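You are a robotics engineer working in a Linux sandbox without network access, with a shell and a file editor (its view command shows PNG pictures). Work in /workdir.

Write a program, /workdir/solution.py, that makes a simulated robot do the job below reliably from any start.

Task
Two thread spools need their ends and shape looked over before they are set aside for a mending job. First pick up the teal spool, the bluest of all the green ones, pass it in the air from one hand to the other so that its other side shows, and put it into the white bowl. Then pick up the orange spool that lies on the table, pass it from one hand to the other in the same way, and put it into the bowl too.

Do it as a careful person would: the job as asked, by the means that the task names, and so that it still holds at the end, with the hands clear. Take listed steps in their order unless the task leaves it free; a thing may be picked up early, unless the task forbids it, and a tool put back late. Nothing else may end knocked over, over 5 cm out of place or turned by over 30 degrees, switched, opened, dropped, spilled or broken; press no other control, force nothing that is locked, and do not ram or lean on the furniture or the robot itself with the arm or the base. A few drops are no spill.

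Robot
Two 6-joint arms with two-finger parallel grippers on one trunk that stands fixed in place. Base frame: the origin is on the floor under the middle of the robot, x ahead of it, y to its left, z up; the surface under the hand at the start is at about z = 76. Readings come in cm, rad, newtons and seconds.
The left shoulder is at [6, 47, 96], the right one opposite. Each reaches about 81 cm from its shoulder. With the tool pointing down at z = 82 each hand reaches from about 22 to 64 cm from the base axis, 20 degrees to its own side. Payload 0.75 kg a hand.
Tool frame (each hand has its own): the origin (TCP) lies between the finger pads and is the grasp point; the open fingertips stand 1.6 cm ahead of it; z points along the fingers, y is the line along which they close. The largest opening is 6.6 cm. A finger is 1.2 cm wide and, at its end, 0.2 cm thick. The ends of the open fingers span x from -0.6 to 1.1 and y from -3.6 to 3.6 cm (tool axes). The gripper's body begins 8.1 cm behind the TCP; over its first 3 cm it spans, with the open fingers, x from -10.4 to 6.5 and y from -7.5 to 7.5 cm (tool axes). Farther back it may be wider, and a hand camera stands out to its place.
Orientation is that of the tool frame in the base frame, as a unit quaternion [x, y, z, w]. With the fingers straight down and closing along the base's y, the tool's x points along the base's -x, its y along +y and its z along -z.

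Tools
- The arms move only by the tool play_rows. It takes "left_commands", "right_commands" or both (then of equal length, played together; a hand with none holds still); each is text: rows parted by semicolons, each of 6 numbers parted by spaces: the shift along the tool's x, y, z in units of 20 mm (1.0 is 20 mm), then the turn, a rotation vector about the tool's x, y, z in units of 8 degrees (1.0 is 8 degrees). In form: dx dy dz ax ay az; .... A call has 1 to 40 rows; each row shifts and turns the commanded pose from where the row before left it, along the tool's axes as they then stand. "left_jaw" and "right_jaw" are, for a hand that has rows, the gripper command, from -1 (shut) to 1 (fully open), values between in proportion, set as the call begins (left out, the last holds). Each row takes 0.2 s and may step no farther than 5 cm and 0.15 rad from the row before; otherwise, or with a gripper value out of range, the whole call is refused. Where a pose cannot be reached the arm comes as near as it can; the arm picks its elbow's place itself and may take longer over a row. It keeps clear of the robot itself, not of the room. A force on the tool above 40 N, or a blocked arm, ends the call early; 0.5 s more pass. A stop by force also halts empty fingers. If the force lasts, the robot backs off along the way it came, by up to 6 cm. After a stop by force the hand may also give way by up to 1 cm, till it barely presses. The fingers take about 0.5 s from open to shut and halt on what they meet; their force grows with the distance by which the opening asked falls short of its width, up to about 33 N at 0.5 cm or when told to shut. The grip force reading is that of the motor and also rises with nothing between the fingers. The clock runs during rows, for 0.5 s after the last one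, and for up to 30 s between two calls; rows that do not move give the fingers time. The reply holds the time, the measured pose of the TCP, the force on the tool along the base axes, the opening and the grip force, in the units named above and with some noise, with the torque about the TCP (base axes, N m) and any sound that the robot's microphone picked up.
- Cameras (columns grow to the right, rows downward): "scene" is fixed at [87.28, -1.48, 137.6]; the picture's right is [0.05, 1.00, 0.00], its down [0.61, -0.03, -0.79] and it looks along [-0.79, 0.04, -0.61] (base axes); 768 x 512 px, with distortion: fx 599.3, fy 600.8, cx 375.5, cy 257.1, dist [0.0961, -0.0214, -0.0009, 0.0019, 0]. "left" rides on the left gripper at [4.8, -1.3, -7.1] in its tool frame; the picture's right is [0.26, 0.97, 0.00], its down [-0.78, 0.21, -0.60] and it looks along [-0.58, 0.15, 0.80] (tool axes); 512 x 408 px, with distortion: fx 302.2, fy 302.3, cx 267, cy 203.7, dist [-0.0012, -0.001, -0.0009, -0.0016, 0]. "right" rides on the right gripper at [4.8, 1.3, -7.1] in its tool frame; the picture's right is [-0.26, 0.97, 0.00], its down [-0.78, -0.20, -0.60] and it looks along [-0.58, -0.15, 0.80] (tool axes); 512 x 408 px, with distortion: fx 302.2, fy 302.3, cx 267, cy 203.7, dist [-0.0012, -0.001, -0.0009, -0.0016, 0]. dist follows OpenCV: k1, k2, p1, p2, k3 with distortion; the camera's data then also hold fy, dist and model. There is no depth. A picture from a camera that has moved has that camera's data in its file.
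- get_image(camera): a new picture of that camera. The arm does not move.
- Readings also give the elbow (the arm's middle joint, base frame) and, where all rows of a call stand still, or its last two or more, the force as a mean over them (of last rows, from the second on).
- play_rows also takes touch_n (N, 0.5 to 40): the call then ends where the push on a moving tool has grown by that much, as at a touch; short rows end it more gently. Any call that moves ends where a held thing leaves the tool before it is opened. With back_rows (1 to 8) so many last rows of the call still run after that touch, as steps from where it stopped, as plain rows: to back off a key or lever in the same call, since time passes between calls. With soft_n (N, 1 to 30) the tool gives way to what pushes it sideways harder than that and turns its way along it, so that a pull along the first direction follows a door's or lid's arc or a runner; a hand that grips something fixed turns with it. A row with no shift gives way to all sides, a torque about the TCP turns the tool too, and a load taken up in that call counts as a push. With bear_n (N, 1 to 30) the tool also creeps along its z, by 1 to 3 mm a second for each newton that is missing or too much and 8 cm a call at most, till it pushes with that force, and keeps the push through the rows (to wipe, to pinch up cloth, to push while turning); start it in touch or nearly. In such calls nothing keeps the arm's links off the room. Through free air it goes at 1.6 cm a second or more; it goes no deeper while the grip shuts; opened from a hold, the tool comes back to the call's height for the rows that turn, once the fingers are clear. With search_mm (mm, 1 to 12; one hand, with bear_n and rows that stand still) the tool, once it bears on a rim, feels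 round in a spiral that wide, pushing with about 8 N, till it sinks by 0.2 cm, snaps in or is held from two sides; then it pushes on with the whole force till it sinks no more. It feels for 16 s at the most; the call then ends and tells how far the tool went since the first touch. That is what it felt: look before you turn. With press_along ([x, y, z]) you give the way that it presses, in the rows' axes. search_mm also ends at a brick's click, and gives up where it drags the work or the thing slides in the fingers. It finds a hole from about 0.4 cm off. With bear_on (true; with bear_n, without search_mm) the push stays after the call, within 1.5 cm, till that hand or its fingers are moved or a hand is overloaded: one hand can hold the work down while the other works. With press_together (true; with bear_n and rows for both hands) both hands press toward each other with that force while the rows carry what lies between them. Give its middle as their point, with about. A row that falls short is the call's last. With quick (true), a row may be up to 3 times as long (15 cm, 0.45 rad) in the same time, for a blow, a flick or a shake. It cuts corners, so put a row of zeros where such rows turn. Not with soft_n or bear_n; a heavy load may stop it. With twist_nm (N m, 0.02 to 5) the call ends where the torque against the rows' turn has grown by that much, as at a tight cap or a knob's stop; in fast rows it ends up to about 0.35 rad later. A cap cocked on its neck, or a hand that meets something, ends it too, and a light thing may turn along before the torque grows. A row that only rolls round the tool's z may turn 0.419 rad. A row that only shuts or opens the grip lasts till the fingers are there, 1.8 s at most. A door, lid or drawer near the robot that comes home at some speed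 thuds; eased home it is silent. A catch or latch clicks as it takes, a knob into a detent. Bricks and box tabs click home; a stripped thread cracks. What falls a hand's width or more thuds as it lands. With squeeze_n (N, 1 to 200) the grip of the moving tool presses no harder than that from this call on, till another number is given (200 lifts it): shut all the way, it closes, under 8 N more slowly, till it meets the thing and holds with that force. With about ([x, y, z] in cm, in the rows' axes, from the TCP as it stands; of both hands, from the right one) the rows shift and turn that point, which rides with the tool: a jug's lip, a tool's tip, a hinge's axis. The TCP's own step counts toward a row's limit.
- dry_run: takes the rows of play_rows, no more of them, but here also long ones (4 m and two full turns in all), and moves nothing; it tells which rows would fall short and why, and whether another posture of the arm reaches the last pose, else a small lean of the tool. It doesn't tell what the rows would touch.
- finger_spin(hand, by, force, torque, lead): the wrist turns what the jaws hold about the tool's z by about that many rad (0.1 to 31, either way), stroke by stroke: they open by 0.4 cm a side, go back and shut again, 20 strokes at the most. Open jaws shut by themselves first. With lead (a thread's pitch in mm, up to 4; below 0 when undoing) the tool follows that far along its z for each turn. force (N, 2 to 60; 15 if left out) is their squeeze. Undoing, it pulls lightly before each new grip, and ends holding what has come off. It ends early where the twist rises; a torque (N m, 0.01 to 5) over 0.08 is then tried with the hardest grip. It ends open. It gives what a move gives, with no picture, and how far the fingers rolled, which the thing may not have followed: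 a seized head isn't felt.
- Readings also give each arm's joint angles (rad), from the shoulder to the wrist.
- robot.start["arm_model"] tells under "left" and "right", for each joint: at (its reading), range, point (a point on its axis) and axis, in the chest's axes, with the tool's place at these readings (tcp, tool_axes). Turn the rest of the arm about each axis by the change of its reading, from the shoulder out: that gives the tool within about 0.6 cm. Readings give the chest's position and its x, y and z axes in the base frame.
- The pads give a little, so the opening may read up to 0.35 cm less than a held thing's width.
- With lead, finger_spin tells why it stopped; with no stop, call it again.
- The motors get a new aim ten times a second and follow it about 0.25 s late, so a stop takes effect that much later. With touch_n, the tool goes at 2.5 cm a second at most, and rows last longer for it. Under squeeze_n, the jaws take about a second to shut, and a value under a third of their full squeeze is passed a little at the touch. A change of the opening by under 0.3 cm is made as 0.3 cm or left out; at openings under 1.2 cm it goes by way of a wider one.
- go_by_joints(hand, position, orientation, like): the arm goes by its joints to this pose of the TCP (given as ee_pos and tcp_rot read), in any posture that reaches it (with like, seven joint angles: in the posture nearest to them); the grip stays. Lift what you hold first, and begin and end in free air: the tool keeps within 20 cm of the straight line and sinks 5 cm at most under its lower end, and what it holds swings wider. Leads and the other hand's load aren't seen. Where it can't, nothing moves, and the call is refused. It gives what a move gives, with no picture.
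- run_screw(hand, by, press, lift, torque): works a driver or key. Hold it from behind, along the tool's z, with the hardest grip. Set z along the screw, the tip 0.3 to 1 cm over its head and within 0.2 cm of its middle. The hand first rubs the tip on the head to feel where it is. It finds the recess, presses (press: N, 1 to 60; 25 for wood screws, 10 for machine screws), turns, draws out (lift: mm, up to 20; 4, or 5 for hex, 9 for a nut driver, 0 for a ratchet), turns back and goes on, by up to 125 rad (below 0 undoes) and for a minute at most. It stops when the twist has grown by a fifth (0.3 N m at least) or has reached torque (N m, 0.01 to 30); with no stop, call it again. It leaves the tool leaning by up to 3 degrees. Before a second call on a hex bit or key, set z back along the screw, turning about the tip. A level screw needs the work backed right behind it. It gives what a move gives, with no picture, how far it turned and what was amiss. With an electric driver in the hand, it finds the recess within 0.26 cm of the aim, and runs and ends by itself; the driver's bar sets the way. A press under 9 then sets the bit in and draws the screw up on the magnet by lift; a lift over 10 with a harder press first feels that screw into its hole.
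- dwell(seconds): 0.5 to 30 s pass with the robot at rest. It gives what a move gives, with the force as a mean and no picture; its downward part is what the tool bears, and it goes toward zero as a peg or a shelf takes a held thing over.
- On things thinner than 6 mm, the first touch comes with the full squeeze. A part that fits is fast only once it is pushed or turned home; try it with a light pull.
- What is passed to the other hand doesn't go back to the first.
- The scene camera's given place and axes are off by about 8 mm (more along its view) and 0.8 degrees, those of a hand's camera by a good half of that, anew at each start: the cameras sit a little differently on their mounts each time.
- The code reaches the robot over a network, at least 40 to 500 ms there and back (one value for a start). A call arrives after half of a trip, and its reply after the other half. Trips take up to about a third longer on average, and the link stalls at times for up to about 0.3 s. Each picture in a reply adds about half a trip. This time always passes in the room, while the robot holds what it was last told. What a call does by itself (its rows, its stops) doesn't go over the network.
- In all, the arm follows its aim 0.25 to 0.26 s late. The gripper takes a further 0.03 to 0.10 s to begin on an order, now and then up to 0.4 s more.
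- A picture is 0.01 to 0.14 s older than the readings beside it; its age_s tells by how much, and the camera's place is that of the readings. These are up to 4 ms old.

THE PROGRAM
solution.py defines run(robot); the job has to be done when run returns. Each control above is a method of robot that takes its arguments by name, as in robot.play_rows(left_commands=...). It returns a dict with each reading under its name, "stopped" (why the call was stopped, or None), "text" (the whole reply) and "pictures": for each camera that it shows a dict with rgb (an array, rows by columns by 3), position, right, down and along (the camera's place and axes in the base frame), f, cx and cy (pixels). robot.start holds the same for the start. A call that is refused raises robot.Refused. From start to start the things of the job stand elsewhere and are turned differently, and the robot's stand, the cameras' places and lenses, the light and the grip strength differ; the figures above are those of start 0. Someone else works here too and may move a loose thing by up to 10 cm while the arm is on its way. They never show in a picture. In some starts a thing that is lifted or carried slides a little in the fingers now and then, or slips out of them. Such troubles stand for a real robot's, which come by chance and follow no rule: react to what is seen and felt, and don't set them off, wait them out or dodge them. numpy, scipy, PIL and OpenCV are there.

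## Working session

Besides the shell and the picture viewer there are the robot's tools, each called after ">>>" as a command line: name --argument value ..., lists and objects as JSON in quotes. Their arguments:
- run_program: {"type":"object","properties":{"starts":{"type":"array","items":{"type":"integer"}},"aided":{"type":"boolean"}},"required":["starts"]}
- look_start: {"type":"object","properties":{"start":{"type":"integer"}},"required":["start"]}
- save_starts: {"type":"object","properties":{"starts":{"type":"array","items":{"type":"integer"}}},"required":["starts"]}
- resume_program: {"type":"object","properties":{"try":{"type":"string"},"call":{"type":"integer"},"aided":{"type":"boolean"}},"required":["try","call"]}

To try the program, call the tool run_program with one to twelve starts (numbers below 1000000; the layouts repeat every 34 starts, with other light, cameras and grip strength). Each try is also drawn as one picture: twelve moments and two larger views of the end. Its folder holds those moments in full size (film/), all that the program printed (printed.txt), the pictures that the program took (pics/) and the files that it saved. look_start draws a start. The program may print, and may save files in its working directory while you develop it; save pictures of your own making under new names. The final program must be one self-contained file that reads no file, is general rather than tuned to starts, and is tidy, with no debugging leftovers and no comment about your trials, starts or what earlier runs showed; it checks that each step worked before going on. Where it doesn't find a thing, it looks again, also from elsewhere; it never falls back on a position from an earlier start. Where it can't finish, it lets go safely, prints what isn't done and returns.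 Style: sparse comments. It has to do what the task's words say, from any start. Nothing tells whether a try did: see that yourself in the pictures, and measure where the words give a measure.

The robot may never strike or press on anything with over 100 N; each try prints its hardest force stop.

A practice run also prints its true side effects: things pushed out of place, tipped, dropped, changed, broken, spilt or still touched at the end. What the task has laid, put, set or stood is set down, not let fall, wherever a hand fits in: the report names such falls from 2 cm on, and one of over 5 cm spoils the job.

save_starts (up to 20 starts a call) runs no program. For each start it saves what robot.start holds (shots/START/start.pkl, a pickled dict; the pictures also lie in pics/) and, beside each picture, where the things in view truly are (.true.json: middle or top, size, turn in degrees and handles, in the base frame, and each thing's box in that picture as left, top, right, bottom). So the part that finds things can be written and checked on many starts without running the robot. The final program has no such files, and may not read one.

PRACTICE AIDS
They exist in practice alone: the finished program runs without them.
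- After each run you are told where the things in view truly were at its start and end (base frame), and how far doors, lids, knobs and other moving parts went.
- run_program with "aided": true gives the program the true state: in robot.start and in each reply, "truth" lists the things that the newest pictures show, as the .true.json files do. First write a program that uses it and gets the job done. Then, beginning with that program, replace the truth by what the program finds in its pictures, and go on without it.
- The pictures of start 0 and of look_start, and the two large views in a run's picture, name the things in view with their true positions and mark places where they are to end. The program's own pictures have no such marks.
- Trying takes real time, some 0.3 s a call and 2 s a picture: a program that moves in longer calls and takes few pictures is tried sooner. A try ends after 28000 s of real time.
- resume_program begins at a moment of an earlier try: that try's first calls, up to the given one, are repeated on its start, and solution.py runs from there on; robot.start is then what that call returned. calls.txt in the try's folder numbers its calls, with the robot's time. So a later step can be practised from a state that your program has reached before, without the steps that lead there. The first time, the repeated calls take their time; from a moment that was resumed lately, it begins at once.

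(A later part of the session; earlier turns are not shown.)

View /workdir/dev/h.png

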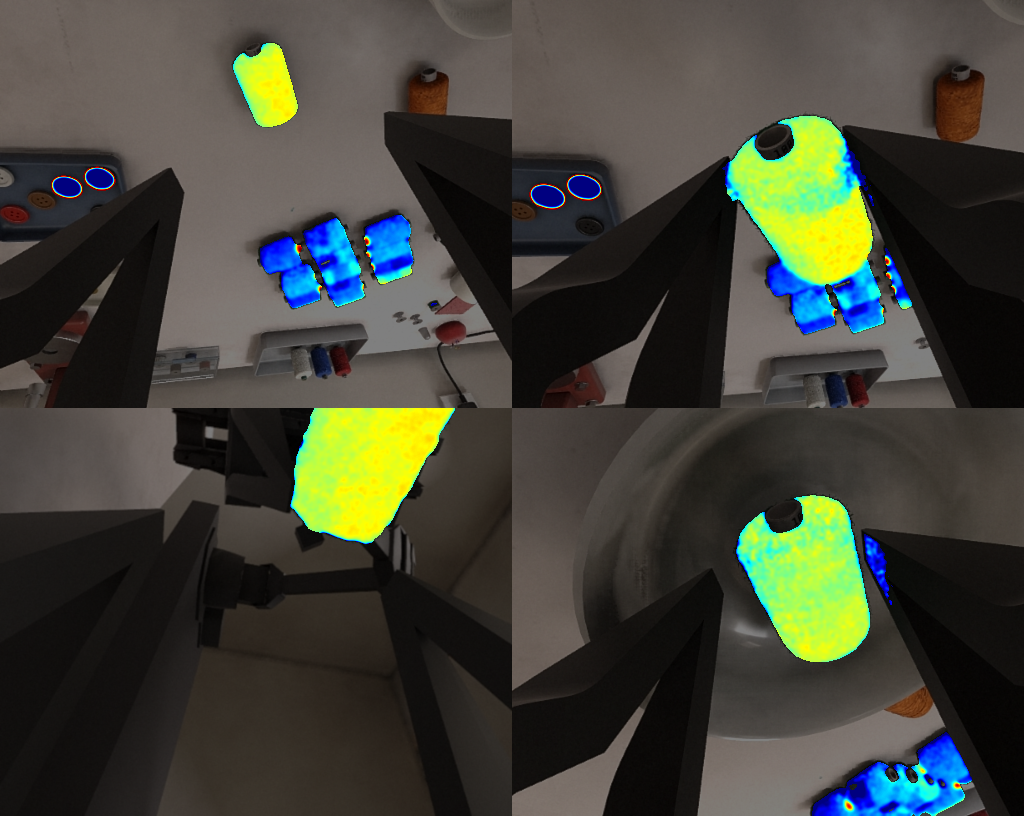

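```bash
cd /workdir; mkdir -p src; cat > src/a_head.py <<'EOF'
"""Pass the teal spool, then the orange one, from hand to hand and lay them in the white bowl.

Lengths are in cm and angles in rad. A pose is a pair (position, rotation matrix).
"""
from collections import namedtuple

import cv2
import numpy as np
from scipy.ndimage import map_coordinates
from scipy.optimize import least_squares
from scipy.spatial.transform import Rotation

TABLE_Z = 76.0
UP = np.array([0.0, 0.0, 1.0])

# Radius and half length of the wound thread, and the band of hues that it may show.
Spool = namedtuple("Spool", "name radius half hues")
TEAL = Spool("teal spool", 1.75, 2.4, (110, 185))
ORANGE = Spool("orange spool", 1.45, 2.3, (14, 40))
SPOOL_EDGE = 0.3
CORE_HALF = 2.9
TEAL_HUE = 150

BOWL_RADIUS = 5.85
BOWL_RIM_Z = TABLE_Z + 5.0

MAX_OPENING = 6.6
# Three outline edges of a finger in the tool frame; y counts from its pad outward.
FINGER_EDGES = np.array([[[0.874, 0.301, 1.6], [1.512, 1.604, -1.5]],
                         [[0.8, 0.0, 1.6], [-0.05, 0.0, 1.6]],
                         [[-0.092, 0.0, 1.6], [-1.733, 0.448, -3.0]]])

# A spool as seen: its middle, its axis and its hue.
Sight = namedtuple("Sight", "centre axis hue")


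class Failure(Exception):
    """A step that didn't work."""


def unit(v):
    v = np.asarray(v, float)
    return v / np.linalg.norm(v)


def turn(vector):
    return Rotation.from_rotvec(vector).as_matrix()


def turn_between(a, b):
    """Rotation vector, in the axes of a, that takes a to b."""
    return Rotation.from_matrix(a.T @ b).as_rotvec()


def frame(x, z):
    """Rotation with this x axis and a z axis as near to z as that allows."""
    x = unit(x)
    y = unit(np.cross(z, x))
    return np.column_stack([x, y, np.cross(x, y)])


def across(axis):
    return frame(axis, np.eye(3)[np.argmin(np.abs(axis))])[:, 1:].T


def heading(angle):
    return np.array([np.cos(angle), np.sin(angle), 0.0])


def sample(image, pixels):
    return map_coordinates(image, [pixels[..., 1], pixels[..., 0]], order=1, cval=np.nan)


def tame(residuals):
    """Residuals of a fit with the pull of outliers taken away."""
    return np.sign(residuals) * np.sqrt(np.log1p(residuals ** 2))


EOF
cat > src/b_vision.py <<'EOF'
# ---------------------------------------------------------------- seeing

def white_point(rgb):
    pixels = rgb.reshape(-1, 3)[::7].astype(np.float32)
    high, low = pixels.max(1), pixels.min(1)
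    pale = (high < 250) & (high - low < 0.35 * high)
    pixels = pixels[pale & (high >= np.percentile(high[pale], 60))]
    return np.median(pixels / pixels.mean(1, keepdims=True), axis=0)


def camera_pose(picture):
    axes = np.column_stack([picture["right"], picture["down"], picture["along"]])
    return np.array(picture["position"], float), Rotation.from_matrix(axes).as_matrix()


class View:
    """A white-balanced picture and the pose of its camera."""

    def __init__(self, picture, white, pose):
        self.position, self.axes = pose
        self.focal = float(picture["f"])
        self.matrix = np.array([[self.focal, 0, picture["cx"]],
                                [0, picture.get("fy", self.focal), picture["cy"]], [0, 0, 1]], float)
        self.dist = np.array(picture.get("dist", np.zeros(5)), float)
        self.rgb = picture["rgb"].astype(np.float32) / white.astype(np.float32)
        hsv = cv2.cvtColor(cv2.GaussianBlur(self.rgb, (0, 0), 1.2), cv2.COLOR_RGB2HSV)
        self.hue, self.saturation, self.value = np.moveaxis(hsv, 2, 0)
        self.size = np.array(self.hue.shape[::-1])

    def project(self, points):
        local = (points - self.position) @ self.axes
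        depth = np.maximum(local[..., 2], 0.5)
        x, y = local[..., 0] / depth, local[..., 1] / depth
        k1, k2, p1, p2, k3 = self.dist
        r2 = np.minimum(x * x + y * y, 1.5)
        gain = 1 + r2 * (k1 + r2 * (k2 + r2 * k3))
        bent = np.stack([x * gain + 2 * p1 * x * y + p2 * (r2 + 2 * x * x),
                         y * gain + 2 * p2 * x * y + p1 * (r2 + 2 * y * y)], -1)
        return bent * self.matrix.diagonal()[:2] + self.matrix[:2, 2]

    def rays(self, pixels):
        flat = cv2.undistortPoints(np.array(pixels, float).reshape(-1, 1, 2), self.matrix, self.dist)
        rays = np.column_stack([flat.reshape(-1, 2), np.ones(len(flat))]) @ self.axes.T
        return rays / np.linalg.norm(rays, axis=1, keepdims=True)

    def on_level(self, pixels, z):
        rays = self.rays(pixels)
        return self.position + rays * ((z - self.position[2]) / np.minimum(rays[:, 2:], -1e-3))

    def shows(self, pixels, margin=3):
        return np.all((pixels >= margin) & (pixels <= self.size - 1 - margin), axis=-1)


def peak_offsets(strength, offsets):
    """Where each row of strength peaks, to a fraction of a step, and how high."""
    strength = np.nan_to_num(strength)
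    top = strength.max(1)
    near = np.abs(offsets - offsets[strength.argmax(1), None]) <= 1.5
    weight = np.maximum(strength - 0.5 * top[:, None], 0) * near + 1e-9
    return weight @ offsets / weight.sum(1), top


def finger_outline(view, half_opening):
    """Pixels along the fingers' edges in a view given in the tool frame, with outward normals."""
    pixels, normals = [], []
    for side in (-1, 1):
        place = lambda p: view.project((p + [0, half_opening, 0]) * [1, side, 1])
        inside = place(np.array([0.1, 0.1, 0.3]))
        for (a, b), span in zip(FINGER_EDGES, ((0.06, 1, 20), (0.25, 0.75, 6), (0.06, 1, 20))):
            edge = place(a + np.linspace(*span)[:, None] * (b - a))
            normal = unit((edge[-1] - edge[0])[::-1] * [1, -1])
            pixels.append(edge)
            normals.append(np.tile(normal * np.sign(normal @ (edge[0] - inside)), (len(edge), 1)))
    return np.vstack(pixels), np.vstack(normals)


def fit_mount(view, half_opening):
    """The camera's true pose in the tool frame, from the outline of the fingers; None if unclear."""
    position, axes = view.position, view.axes
    light = cv2.GaussianBlur(view.rgb.max(2), (0, 0), 0.7)
    spread = np.array([0.4, 0.4, 0.4, 0.005, 0.005, 0.005])

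    def outline(x):
        view.position, view.axes = position + x[:3], axes @ turn(x[3:])
        return finger_outline(view, half_opening)

    x = np.zeros(6)
    for reach in (45, 25, 10, 4, 3):
        pixels, normals = outline(x)
        offsets = np.arange(-reach, reach + 0.1, 0.5)
        along = lambda shift: sample(light, pixels[:, None] + (offsets + shift)[:, None] * normals[:, None])
        found, top = peak_offsets(np.log((along(1) + 10) / (along(-1) + 10)) * (along(1) > 60), offsets)
        seen = top > 0.25
        targets = pixels + found[:, None] * normals
        miss = lambda x: np.sum((outline(x)[0] - targets) * normals, axis=1)[seen]
        x = least_squares(lambda x: np.r_[0.4 * tame(miss(x) / max(0.5, reach / 8)), x / spread],
                          x, x_scale=spread, max_nfev=15).x
    if np.sum(np.abs(miss(x)) < 1) < 45:
        return None
    return view.position, view.axes


def spool_points(spool, centre, axis):
    angles = np.linspace(0, 2 * np.pi, 36, endpoint=False)
    ring = np.column_stack([np.cos(angles), np.sin(angles)]) @ across(axis)
    return np.vstack([centre + ring * (spool.radius - SPOOL_EDGE * (1 - np.cos(a)))
                      + end * axis * (spool.half - SPOOL_EDGE * (1 - np.sin(a)))
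                      for a in np.linspace(0, np.pi / 2, 3) for end in (-1, 1)])


def outside_hull(pixels, cloud):
    """How far each pixel lies outside the convex hull of a cloud of pixels."""
    corners = cloud[cv2.convexHull(cloud.astype(np.float32), returnPoints=False).ravel()]
    normals = (np.roll(corners, -1, 0) - corners)[:, ::-1] * [1, -1]
    normals /= np.linalg.norm(normals, axis=1, keepdims=True) + 1e-9
    return (pixels @ normals.T - np.sum(corners * normals, 1)).max(1)


def colour_blobs(view, spool, distance, count=4):
    """Patches of the spool's colour as (mask, hue); of green ones the bluest comes first."""
    width = 2 * spool.radius * view.focal / distance
    window = int(np.clip(0.45 * width, 5, 61)) | 1
    free = ((view.saturation > (0.33 if spool is TEAL else 0.5)) & (view.saturation * view.value > 8)
            & (view.hue > spool.hues[0]) & (view.hue < spool.hues[1]))
    merit = 3 * (view.hue - spool.hues[0]) if spool is TEAL else 200 * view.saturation.clip(0, 1)
    for _ in range(count):
        smooth = cv2.medianBlur(np.where(free, merit + 1, 0).astype(np.uint8), window) * free
        if smooth.max() == 0:
            return
        seed = np.unravel_index(smooth.argmax(), smooth.shape)
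        mask = free & (merit > smooth[seed] - 36.0) if spool is TEAL else free
        mask = cv2.morphologyEx(mask.astype(np.uint8), cv2.MORPH_OPEN, np.ones((3, 3), np.uint8))
        cv2.circle(mask, (int(seed[1]), int(seed[0])), window // 4, 1, -1)
        labels = cv2.connectedComponents(mask, connectivity=4)[1]
        blob = labels == labels[seed]
        free = free & (cv2.dilate(blob.astype(np.uint8), np.ones((5, 5), np.uint8)) == 0)
        if blob.sum() > max(30, 0.1 * width ** 2):
            yield blob, float(np.median(view.hue[blob]))


def blob_outline(view, blob):
    """The convex part of a blob's outline, to a fraction of a pixel."""
    contour = max(cv2.findContours(blob.astype(np.uint8), cv2.RETR_EXTERNAL, cv2.CHAIN_APPROX_NONE)[0], key=len)
    pixels = contour.reshape(-1, 2).astype(float)
    normals = (np.roll(pixels, 4, 0) - np.roll(pixels, -4, 0))[:, ::-1] * [1, -1]
    normals /= np.linalg.norm(normals, axis=1, keepdims=True) + 1e-9
    keep = view.shows(pixels, 5) & (outside_hull(pixels, pixels) > -1.5 - len(pixels) / 300)
    pixels, normals = pixels[keep], normals[keep]
    tint = view.rgb[blob].mean(0)
    tint = cv2.GaussianBlur(view.rgb @ unit(tint - tint.mean()).astype(np.float32), (0, 0), 1.0)
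    offsets = np.arange(-2.5, 3.1, 0.25)
    along = lambda shift: sample(tint, pixels[:, None] + (offsets + shift)[:, None] * normals[:, None])
    if len(pixels):
        pixels = pixels + peak_offsets(along(-1) - along(1), offsets)[0][:, None] * normals
    return pixels[::1 + len(pixels) // 150]


def fit_spool(view, spool, outline, centre, axis, height_spread, slope_spread):
    """Fit the spool's shape to an outline: (cost, centre, axis, share of its rim that was seen)."""
    sideways = across(axis)
    pose = lambda x: (centre + x[:3], unit(axis + x[3:] @ sideways))
    miss = lambda x: outside_hull(outline, view.project(spool_points(spool, *pose(x))))
    scale = 0.7 + np.ptp(outline, axis=0).max() / 200
    weight = 5 / np.sqrt(len(outline))

    def residuals(x, slack):
        return np.r_[weight * tame(miss(x) / (scale * slack)), x[:2] / 8, x[2] / height_spread,
                     (pose(x)[1][2] - axis[2]) / slope_spread]

    x = np.zeros(5)
    for slack in (6, 1):
        result = least_squares(residuals, x, args=(slack,), x_scale=[1, 1, 1, 0.3, 0.3], max_nfev=15)
        x = result.x
    rim = view.project(spool_points(spool, *pose(x)))
    spokes = outline[np.abs(miss(x)) < 1.5 * scale] - rim.mean(0)
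    sectors = np.unique(np.floor(np.arctan2(spokes[:, 1], spokes[:, 0]) * 12 / np.pi))
    return result.cost, *pose(x), len(sectors) / 24


def find_lying(view, spool, accept, distance, height=None, spread=1.5):
    """The spool where it lies; accept tells which places may be taken for it."""
    level = TABLE_Z + spool.radius if height is None else height
    for blob, hue in colour_blobs(view, spool, distance):
        if spool is TEAL and hue < TEAL_HUE:
            continue
        ground = view.on_level(np.argwhere(blob)[::5, ::-1], level)
        centre = ground.mean(0)
        outline = blob_outline(view, blob)
        if not accept(centre) or len(outline) < 20:
            continue
        long_way = np.linalg.svd(ground - centre, full_matrices=False)[2][0]
        angle = np.arctan2(long_way[1], long_way[0])
        fits = [fit_spool(view, spool, outline, centre, heading(angle + a), spread, 0.1)
                for a in (0, np.pi / 3, -np.pi / 3)]
        cost, centre, axis, share = min(fits, key=lambda fit: fit[0])
        if share >= 0.55 and abs(centre[2] - level) < 3 * spread:
            return Sight(centre, axis, hue)
    return None


def find_held(view, spool, centre, axis, leeway):
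    """The spool in the air, within leeway of where it is expected."""
    distance = np.linalg.norm(centre - view.position)
    fits = []
    for blob, hue in colour_blobs(view, spool, distance, count=3):
        outline = blob_outline(view, blob)
        if len(outline) < 20:
            continue
        start = view.position + distance * view.rays(np.argwhere(blob).mean(0)[::-1])[0]
        if np.linalg.norm(start - centre) > leeway + 1:
            continue
        cost, found, way, share = fit_spool(view, spool, outline, start, axis, 8, 1)
        if share >= 0.5 and np.linalg.norm(found - centre) < leeway:
            fits.append((cost, Sight(found, way * np.sign(way @ axis), hue)))
    return min(fits, key=lambda fit: fit[0])[1] if fits else None


EOF
cat > dev/common.py <<'EOF'
import sys, pickle, json, glob, time, types, os
import numpy as np, cv2
np.set_printoptions(precision=2,suppress=True,linewidth=170)
def load(parts=None):
    src=''.join(open(f).read() for f in sorted(glob.glob('/workdir/src/[a-y]_*.py')))
    m=types.ModuleType('S'); exec(compile(src,'S','exec'),m.__dict__); return m
S=load()
def start(s): return pickle.load(open(f'/workdir/shots/{s}/start.pkl','rb'))
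def truth(s):
    T=json.load(open(f'/workdir/shots/{s}/pics/000_scene.true.json'))['things']
    sp=sorted([t for t in T if t['name']=='thread spool'],key=lambda t:-t['size'][0])
    return np.array(sp[0]['centre']),np.array(sp[1]['centre']),np.array([t for t in T if 'bowl' in t['name']][0]['centre'])
def toolpose(d,h): return np.array(d[h+'_ee_pos']),S.Rotation.from_quat(d[h+'_tcp_rot']).as_matrix()
def mount(d,h):
    p,R=toolpose(d,h); pic=d['pictures'][h]; c,C=S.camera_pose(pic)
    v=S.View(pic,S.white_point(pic['rgb']),(R.T@(c-p),R.T@C))
    return S.fit_mount(v,3.3)
def yaw(a): return (np.degrees(np.arctan2(a[1],a[0]))+60)%180-60
EOF
cat > dev/t_start.py <<'EOF'
from common import *
M,X,MNT=pickle.load(open('/workdir/dev/finger.pkl','rb'))
E={}
for s in range(40):
    d=start(s); T=truth(s); t0=time.time(); line=f'{s:2d}'
    for i,h in enumerate(('left','right')):
        m=mount(d,h)
        E.setdefault('mount',[]).append(m[0]-MNT[h][0]-X[2*s+i,:3] if m else np.full(3,9))
    t1=time.time()
    pic=d['pictures']['scene']; v=S.View(pic,S.white_point(pic['rgb']),S.camera_pose(pic))
    for sp,t in zip((S.TEAL,S.ORANGE),T):
        r=S.find_lying(v,sp,lambda c:True,np.linalg.norm(v.position-[45,0,76]),spread=0.7)
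        line+=f' | {r.centre-t} yaw {yaw(r.axis):.0f} hue {r.hue:.0f}' if r else ' | none'
        if r: E.setdefault(sp.name,[]).append(np.r_[r.centre-t,yaw(r.axis)-30])
    line+=' greens '+str([round(h) for b,h in S.colour_blobs(v,S.TEAL,80)])
    print(line,'%.2f %.2f'%(t1-t0,time.time()-t1))
for k,e in E.items(): print(k,np.mean(e,0),np.std(e,0),np.abs(e).max(0))
EOF
cd dev; python3 t_start.py
```

```text
 0 | [-0.25  0.02 -0.52] yaw 30 hue 157 | [-0.69  0.19 -0.78] yaw 28 hue 25 greens [157, 139] 0.24 0.24
 1 | [ 0.85  1.58 -0.06] yaw 30 hue 157 | [ 0.72  2.2  -0.34] yaw 29 hue 24 greens [157, 150, 144, 145] 0.22 0.21
 2 | [-1.19 -0.19 -1.02] yaw 30 hue 155 | [-1.19 -0.03 -0.99] yaw 31 hue 26 greens [155, 138, 137, 131] 0.24 0.26
 3 | [-0.26 -1.09 -0.87] yaw 40 hue 159 | [-0.47 -1.04 -0.84] yaw 42 hue 24 greens [159, 139, 140, 141] 0.18 0.19
 4 | [-0.64 -0.06 -0.57] yaw 30 hue 155 | [-0.67  0.22 -0.68] yaw 30 hue 25 greens [155, 125, 124] 0.18 0.17
 5 | [-0.67  0.79 -0.89] yaw 30 hue 158 | [-0.83  0.72 -0.89] yaw 28 hue 27 greens [158, 128, 128] 0.18 0.20
 6 | [-1.01  0.03 -0.58] yaw 30 hue 160 | [-0.95  0.3  -0.7 ] yaw 29 hue 26 greens [160] 0.22 0.19
 7 | [-1.69 -0.83 -0.92] yaw 29 hue 157 | [-1.69 -0.79 -0.67] yaw 30 hue 25 greens [157, 141, 141, 142] 0.28 0.25
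 8 | [-0.39  0.85 -0.84] yaw 32 hue 156 | [-0.33  1.07 -0.88] yaw 29 hue 25 greens [156, 146, 143, 140] 0.23 0.26
 9 | [ 0.98 -0.06 -0.77] yaw 30 hue 159 | [ 1.1   0.16 -0.95] yaw 31 hue 26 greens [159, 146, 142] 0.21 0.21
10 | [ 0.48 -0.41 -0.83] yaw 31 hue 158 | [ 0.44 -0.29 -0.71] yaw 34 hue 27 greens [158, 141, 163, 137] 0.17 0.19
11 | [ 1.23 -0.81 -0.72] yaw 40 hue 156 | [ 1.03 -0.58 -0.67] yaw 41 hue 25 greens [156, 139, 135, 134] 0.18 0.21
12 | [-0.6   1.32 -0.56] yaw 31 hue 156 | [-0.7   1.53 -0.7 ] yaw 34 hue 24 greens [156, 149, 142, 143] 0.17 0.17
13 | [-1.08  2.17 -0.4 ] yaw 32 hue 156 | [-1.23  2.61 -0.53] yaw 33 hue 23 greens [156, 148, 143, 142] 0.17 0.19
14 | [-1.28 -0.18 -0.31] yaw 30 hue 158 | [-1.46  0.04 -0.48] yaw 29 hue 27 greens [158, 127, 127] 0.18 0.19
15 | [-1.   -0.27 -0.72] yaw 32 hue 156 | [-0.95 -0.12 -0.55] yaw 31 hue 25 greens [156, 143, 143, 142] 0.21 0.26
16 | [ 0.17  1.32 -0.61] yaw 32 hue 156 | [ 0.14  1.56 -0.59] yaw 30 hue 25 greens [156, 150, 143, 141] 0.22 0.24
17 | [ 0.06  0.41 -0.79] yaw 31 hue 159 | [ 0.08  0.52 -0.88] yaw 31 hue 25 greens [159] 0.23 0.21
18 | [-0.   -1.14 -0.59] yaw 30 hue 159 | [-0.25 -0.9  -0.72] yaw 31 hue 25 greens [159, 136] 0.19 0.17
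19 | [-0.39  0.12  0.14] yaw 30 hue 158 | [-0.56  0.68 -0.42] yaw 32 hue 25 greens [158, 151, 151, 144] 0.17 0.18
20 | [-1.32 -0.22 -0.32] yaw 30 hue 155 | [-1.43  0.12 -0.56] yaw 30 hue 26 greens [155, 134, 123] 0.17 0.16
21 | [-0.05 -0.91 -0.66] yaw 30 hue 157 | [-0.14 -0.7  -0.81] yaw 28 hue 25 greens [157, 129, 128] 0.17 0.17
22 | [ 1.13 -2.   -0.73] yaw 37 hue 159 | [ 0.83 -1.38 -0.46] yaw 35 hue 26 greens [159, 137] 0.17 0.20
23 | [ 0.1  -1.34 -0.79] yaw 31 hue 158 | [-0.1  -1.07 -0.79] yaw 33 hue 25 greens [158, 137, 128] 0.19 0.19
24 | [-0.82 -0.71 -0.9 ] yaw 33 hue 157 | [-0.63 -0.62 -0.85] yaw 32 hue 25 greens [157, 140, 140, 132] 0.16 0.21
25 | [ 0.   -1.02 -0.91] yaw 35 hue 158 | [-0.23 -0.82 -0.76] yaw 35 hue 26 greens [158, 140, 134, 137] 0.21 0.26
26 | [ 0.08 -0.15 -0.29] yaw 30 hue 159 | [-0.19  0.06 -0.55] yaw 28 hue 26 greens [159] 0.19 0.15
27 | [ 0.43 -0.54 -0.4 ] yaw 36 hue 159 | [ 0.33 -0.16 -0.41] yaw 35 hue 25 greens [159, 150, 140, 143] 0.16 0.20
28 | [ 0.27 -0.57 -0.78] yaw 31 hue 160 | [ 0.31 -0.36 -0.69] yaw 33 hue 26 greens [160, 145, 144, 141] 0.18 0.22
29 | [-1.49 -0.04 -0.76] yaw 29 hue 162 | [-1.53  0.09 -0.84] yaw 27 hue 25 greens [162, 132, 129] 0.22 0.24
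30 | [-3.18  0.65 -0.37] yaw 30 hue 157 | [-3.52  1.05 -0.58] yaw 29 hue 26 greens [157, 140, 140, 137] 0.23 0.23
31 | [-1.66 -0.2  -0.26] yaw 31 hue 157 | [-1.84  0.19 -0.45] yaw 30 hue 25 greens [157, 151, 145, 146] 0.20 0.17
32 | [-0.2  -0.51  0.18] yaw 29 hue 160 | [-0.27 -0.14 -0.11] yaw 30 hue 26 greens [160] 0.19 0.13
33 | [ 2.11  0.32 -0.36] yaw 30 hue 155 | [ 2.32  0.8  -0.36] yaw 31 hue 25 greens [155, 141, 138, 139] 0.17 0.16
34 | [ 2.66 -1.68 -0.32] yaw 41 hue 157 | [ 2.19 -1.22 -0.35] yaw 31 hue 26 greens [157, 147, 140, 137] 0.18 0.20
35 | [-1.27  0.65 -0.29] yaw 25 hue 156 | [-1.38  1.25 -0.65] yaw 20 hue 23 greens [156, 147, 142, 139] 0.19 0.21
36 | [-0.1   0.54 -0.57] yaw 31 hue 157 | [-0.27  0.94 -0.72] yaw 34 hue 24 greens [157, 166, 143, 143] 0.22 0.22
37 | [ 0.29 -0.51 -0.3 ] yaw 30 hue 156 | [ 0.05 -0.37 -0.46] yaw 29 hue 25 greens [156, 127, 126] 0.19 0.18
38 | [-1.16  1.02 -0.49] yaw 31 hue 155 | [-1.34  1.33 -0.53] yaw 30 hue 25 greens [155, 145, 143, 140] 0.22 0.23
39 | [ 0.09  2.1  -0.44] yaw 30 hue 155 | [ 0.09  2.45 -0.44] yaw 30 hue 24 greens [155, 144, 141, 139] 0.21 0.21
mount [-0.01  0.    0.04] [0.02 0.04 0.08] [0.19 0.31 0.66]
teal spool [-0.27 -0.04 -0.56  1.54] [1.06 0.94 0.28 3.2 ] [ 3.18  2.17  1.02 11.47]
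orange spool [-0.38  0.24 -0.63  1.06] [1.06 0.98 0.19 3.65] [ 3.52  2.61  0.99 12.33]
```

```bash
cd /workdir/dev; cat >> common.py <<'EOF'
def runviews(run):
    L=pickle.load(open(f'/workdir/runs/{run}/log.pkl','rb')); d=L[0]
    mt={h:mount(d,h) for h in ('left','right')}; W={c:S.white_point(p['rgb']) for c,p in d['pictures'].items()}
    out=[]; last=d
    for i,r in enumerate(L):
        if 'left_ee_pos' in r: last=r
        for c,pic in r['pictures'].items():
            if c=='scene': pose=S.camera_pose(pic); tp=None
            else:
                tp=p,R=toolpose(last,c); pose=(p+R@mt[c][0],R@mt[c][1])
            out.append((i,c,S.View(pic,W[c],pose),tp,last,r))
    return out
def draw_spool(im,v,sp,c,a,col=(0,255,255)):
    h=cv2.convexHull(v.project(S.spool_points(sp,c,a)).astype(np.float32)); cv2.polylines(im,[(h*16).astype(np.int32)],True,col,1,cv2.LINE_AA,4)
def bgr(v): return np.clip(v.rgb[:,:,::-1],0,255).astype(np.uint8).copy()
EOF
cat > t_dims.py <<'EOF'
from common import *
from scipy.optimize import least_squares
V=runviews('004_start0')
print([(i,c) for i,c,*_ in V])
for sp,hand,idx,T in ((S.ORANGE,'left',range(1,9),[44.5,5.5,77.45]),(S.TEAL,'right',range(37,48),[44.6,-8.4,77.75])):
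    data=[]
    for i,c,v,tp,last,r in V:
        if c!=hand or i not in idx: continue
        dist=np.linalg.norm(v.position-T)
        s=S.find_lying(v,sp,lambda c:np.linalg.norm(c-T)<8,dist)
        print(i,s.centre-T,s.axis,yaw(s.axis),'tool',tp[1].T@(s.centre-tp[0]),'dist %.1f'%dist)
        blob=next(S.colour_blobs(v,sp,dist))[0]; data.append((v,S.blob_outline(v,blob),s))
    def F(x,ret=False):
        S.SPOOL_EDGE=x[1]; q=sp._replace(half=x[0]); o=[]
        for k,(v,ol,s) in enumerate(data):
            y=x[3+5*k:8+5*k]; c=s.centre+y[:3]; a=S.unit(s.axis+y[3:]@S.across(s.axis))
            P=S.spool_points(q,c,a); t=(P-c)@a; P=P+(P-c-t[:,None]*a)*(t*np.sign(a[0])/2.3*x[2])[:,None]
            o.append(S.outside_hull(ol,v.project(P)))
            if ret: print('   ',c-T,a,np.median(np.abs(o[-1])))
        return S.tame(np.concatenate(o))
    r=least_squares(F,np.r_[2.3,0.3,0,np.zeros(5*len(data))],x_scale=0.1); print(sp.name,r.x[:3]); F(r.x,True); S.SPOOL_EDGE=0.3
EOF
python3 t_dims.py
```

```text
[(0, 'scene'), (0, 'right'), (0, 'left'), (2, 'left'), (4, 'left'), (6, 'left'), (8, 'left'), (31, 'left'), (33, 'left'), (35, 'left'), (38, 'right'), (40, 'right'), (42, 'right'), (44, 'right'), (46, 'right'), (48, 'right'), (50, 'right'), (52, 'right'), (53, 'scene'), (55, 'left'), (57, 'left'), (59, 'left'), (63, 'right'), (65, 'right'), (67, 'right'), (69, 'right'), (71, 'right'), (72, 'scene'), (74, 'right'), (76, 'right'), (78, 'right'), (79, 'scene')]
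2 [-0.56  0.35 -0.95] [ 0.83  0.55 -0.03] 33.461047825999486 tool [-1.    0.45 15.87] dist 21.9
4 [-0.28  0.43 -0.67] [ 0.83  0.56 -0.04] 33.75810946053517 tool [-1.03  1.28 10.04] dist 16.5
6 [-0.13  0.54 -0.55] [ 0.83  0.56 -0.05] 33.9300959560679 tool [-1.3   0.97  5.8 ] dist 12.7
8 [-0.01  0.65 -0.44] [ 0.83  0.56 -0.05] 34.10911431891526 tool [-1.49  0.63  3.4 ] dist 10.6
orange spool [2.26 0.23 0.01]
    [-0.56  0.35 -0.98] [ 0.83  0.54 -0.14] 0.11684449034729028
    [-0.29  0.43 -0.63] [ 0.83  0.55 -0.14] 0.1474678514437926
    [-0.15  0.53 -0.5 ] [ 0.82  0.55 -0.11] 0.13683882656907898
    [-0.03  0.64 -0.41] [ 0.82  0.56 -0.09] 0.16382360828362152
38 [ 0.92 -0.07 -0.21] [ 0.83  0.56 -0.01] 33.977607231226386 tool [-1.33 -0.76 16.02] dist 23.1
40 [ 0.37  0.22 -0.1 ] [0.82 0.57 0.  ] 34.520757988827484 tool [-0.85 -0.31  9.87] dist 17.3
42 [ 0.06  0.44 -0.03] [0.82 0.57 0.  ] 34.9978685958699 tool [-0.87  0.09  5.76] dist 13.6
44 [-0.14  0.55 -0.1 ] [ 0.82  0.57 -0.  ] 34.93270884530537 tool [-1.24  0.43  3.32] dist 11.6
46 [-0.3   0.63 -0.1 ] [0.81 0.58 0.02] 35.44862579302705 tool [-1.21  0.59  1.36] dist 10.0
teal spool [2.33 0.17 0.  ]
    [ 0.92 -0.07 -0.2 ] [ 0.83  0.56 -0.05] 0.1271657642142685
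    [ 0.36  0.22 -0.09] [ 0.82  0.57 -0.02] 0.18594920356912326
    [ 0.06  0.44 -0.03] [ 0.82  0.57 -0.02] 0.19608119838369475
    [-0.14  0.55 -0.11] [ 0.82  0.57 -0.02] 0.25833675771144726
    [-0.3   0.63 -0.11] [0.82 0.58 0.01] 0.31835100361493573
```

```bash
cd /workdir/dev; sed -i 's/1.75, 2.4, (110/1.75, 2.33, (110/; s/1.45, 2.3, (14/1.45, 2.28, (14/; s/^SPOOL_EDGE = 0.3/SPOOL_EDGE = 0.2/' ../src/a_head.py
cat > t_held.py <<'EOF'
from common import *
V=runviews('004_start0'); ims=[]
for i,c,v,tp,last,r in V:
    if i<48 or i>71 or c=='scene': continue
    p,R=tp
    if c=='right': s=S.find_held(v,S.TEAL,p+R@[-1.1,0,0.6],R[:,0],3)
    else:
        p2,R2=toolpose(last,'right'); s=S.find_held(v,S.TEAL,p2+R2@[-1.1,0,0.6],R[:,0],8)
    im=bgr(v)
    if s: print(i,c,R.T@(s.centre-p),R.T@s.axis,s.centre,[t['centre'] for t in r['truth'] if t['name']=='thread spool' and t['size'][0]>3.3]); draw_spool(im,v,S.TEAL,s.centre,s.axis)
    else: print(i,c,None)
    ims.append(im[:330,100:440])
ims+= [ims[0]*0]*(-len(ims)%4)
cv2.imwrite('h.png',np.vstack([np.hstack(ims[i:i+4]) for i in range(0,len(ims),4)]))
EOF
python3 t_held.py
```

```text
48 right [-1.27  0.2   1.27] [ 0.97 -0.14 -0.17] [44.7  -7.95 77.72] [[44.9, -8.6, 77.8]]
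50 right [-1.33  0.2   1.32] [ 0.98 -0.14 -0.13] [44.67 -8.13 89.19] [[44.6, -8.6, 89.4]]
52 right [-1.28  0.21  1.34] [ 0.98 -0.13 -0.12] [41.22  1.59 93.91] [[43.7, 0.1, 95.0]]
55 left [ 3.79  2.28 10.63] [ 0.98 -0.01 -0.2 ] [45.68  1.28 95.67] [[43.7, 0.1, 94.9]]
57 left [3.55 2.05 7.08] [ 0.98 -0.03 -0.22] [45.51  1.2  95.45] [[43.7, 0.1, 94.8]]
59 left [3.45 1.8  4.18] [ 0.98 -0.04 -0.21] [45.39  1.12 95.3 ] [[43.6, 0.0, 94.8]]
63 right [-1.45  0.02  1.38] [ 0.97 -0.01 -0.24] [30.67  0.45 91.51] [[30.6, -0.3, 91.3]]
65 right [-1.46  0.02  1.43] [ 0.98 -0.02 -0.22] [31.42  1.6  88.97] [[31.5, 0.8, 88.8]]
67 right [-1.46  0.02  1.43] [ 0.98 -0.02 -0.21] [32.11  2.07 84.77] [[32.2, 1.2, 84.6]]
69 right [-1.47  0.02  1.43] [ 0.98 -0.02 -0.21] [32.55  2.39 81.61] [[32.8, 1.5, 81.4]]
71 right [-1.43  0.02  1.38] [ 0.98 -0.02 -0.22] [32.98  2.96 79.4 ] [[33.3, 2.0, 79.2]]
```

View /workdir/dev/h.png

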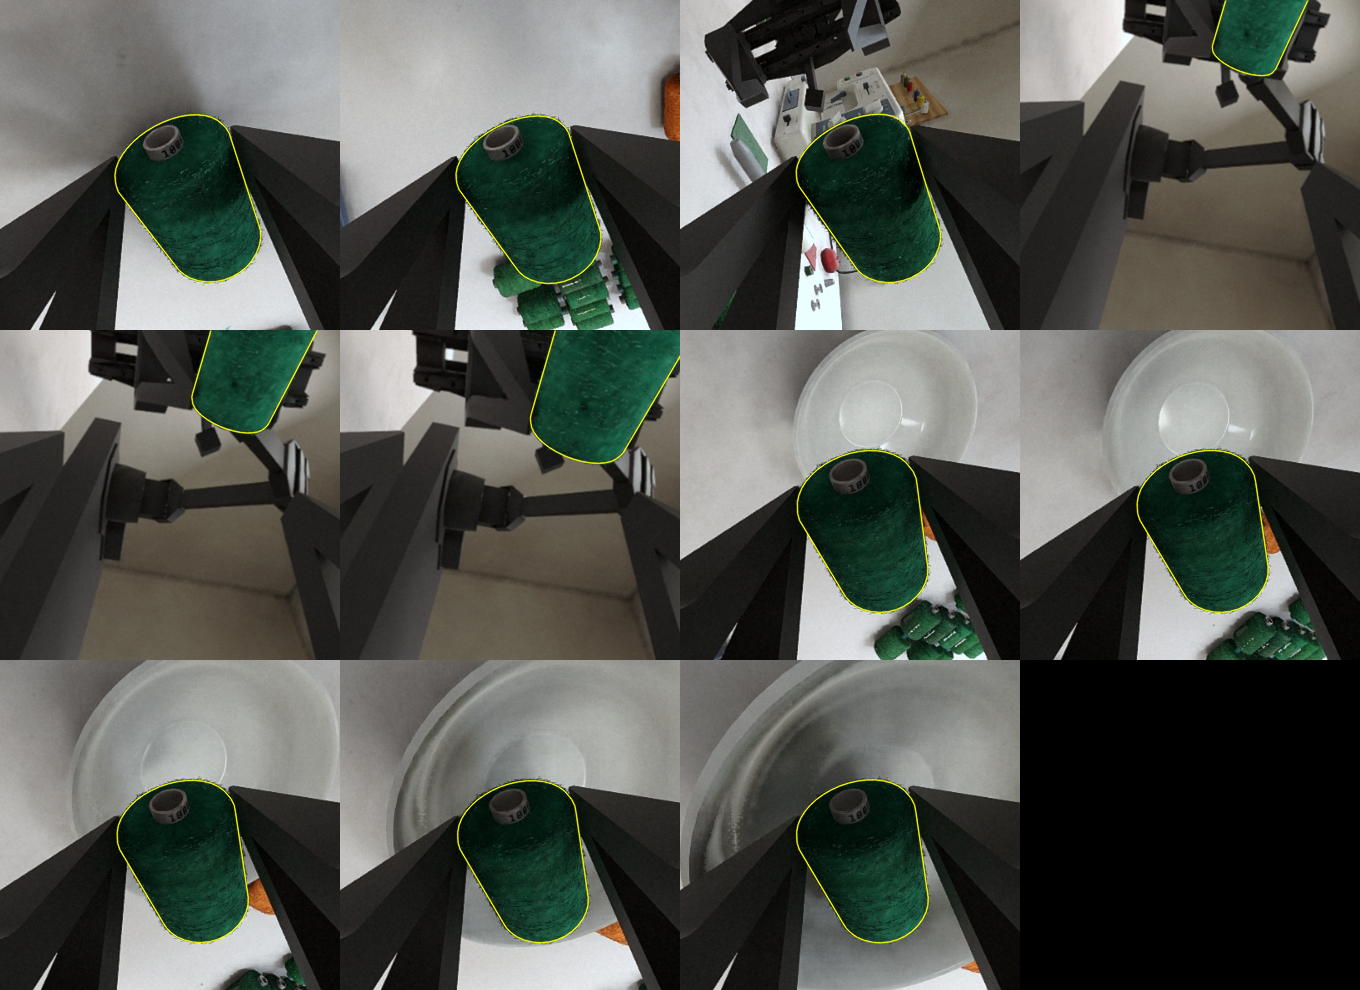

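```bash
cd /workdir/dev; cat > t_rect.py <<'EOF'
from common import *
def rect(v,c,z,half=8,res=0.07):
    g=np.arange(-half,half,res); P=np.stack([*np.meshgrid(c[0]+g,c[1]+g,indexing='ij'),np.full((len(g),len(g)),z)],-1)
    uv=v.project(P).astype(np.float32); im=cv2.remap(v.rgb,uv[...,0],uv[...,1],cv2.INTER_CUBIC)
    lo,hi=np.percentile(im[im.min(2)>50],[1,99]); im=np.clip((im-lo)/(hi-lo)*255,0,255).astype(np.uint8)[:,:,::-1].copy()
    for k in (-5.85,5.85): cv2.circle(im,(int((half+k)/res),int(half/res)),1,(0,0,255),-1); cv2.circle(im,(int(half/res),int((half+k)/res)),1,(0,0,255),-1)
    return im
ims=[]
for s in (0,1,2,3,7,15,24,28,30,31,33,34):
    d=start(s); pic=d['pictures']['scene']; v=S.View(pic,S.white_point(pic['rgb']),S.camera_pose(pic)); T=truth(s)
    r=S.find_lying(v,S.ORANGE,lambda c:True,80,spread=0.01)
    ims.append(rect(v,T[2]+r.centre-T[1],81))
V=runviews('004_start0')
for i,c,v,tp,last,r in V:
    if i in (31,33,35,63,65,67,69,76,78): ims.append(rect(v,[32.9,3.1],81))
ims+= [ims[0]*0]*(-len(ims)%7)
cv2.imwrite('h.png',np.vstack([np.hstack(ims[i:i+7]) for i in range(0,len(ims),7)]))
EOF
python3 t_rect.py
```

```text
(no output)
```

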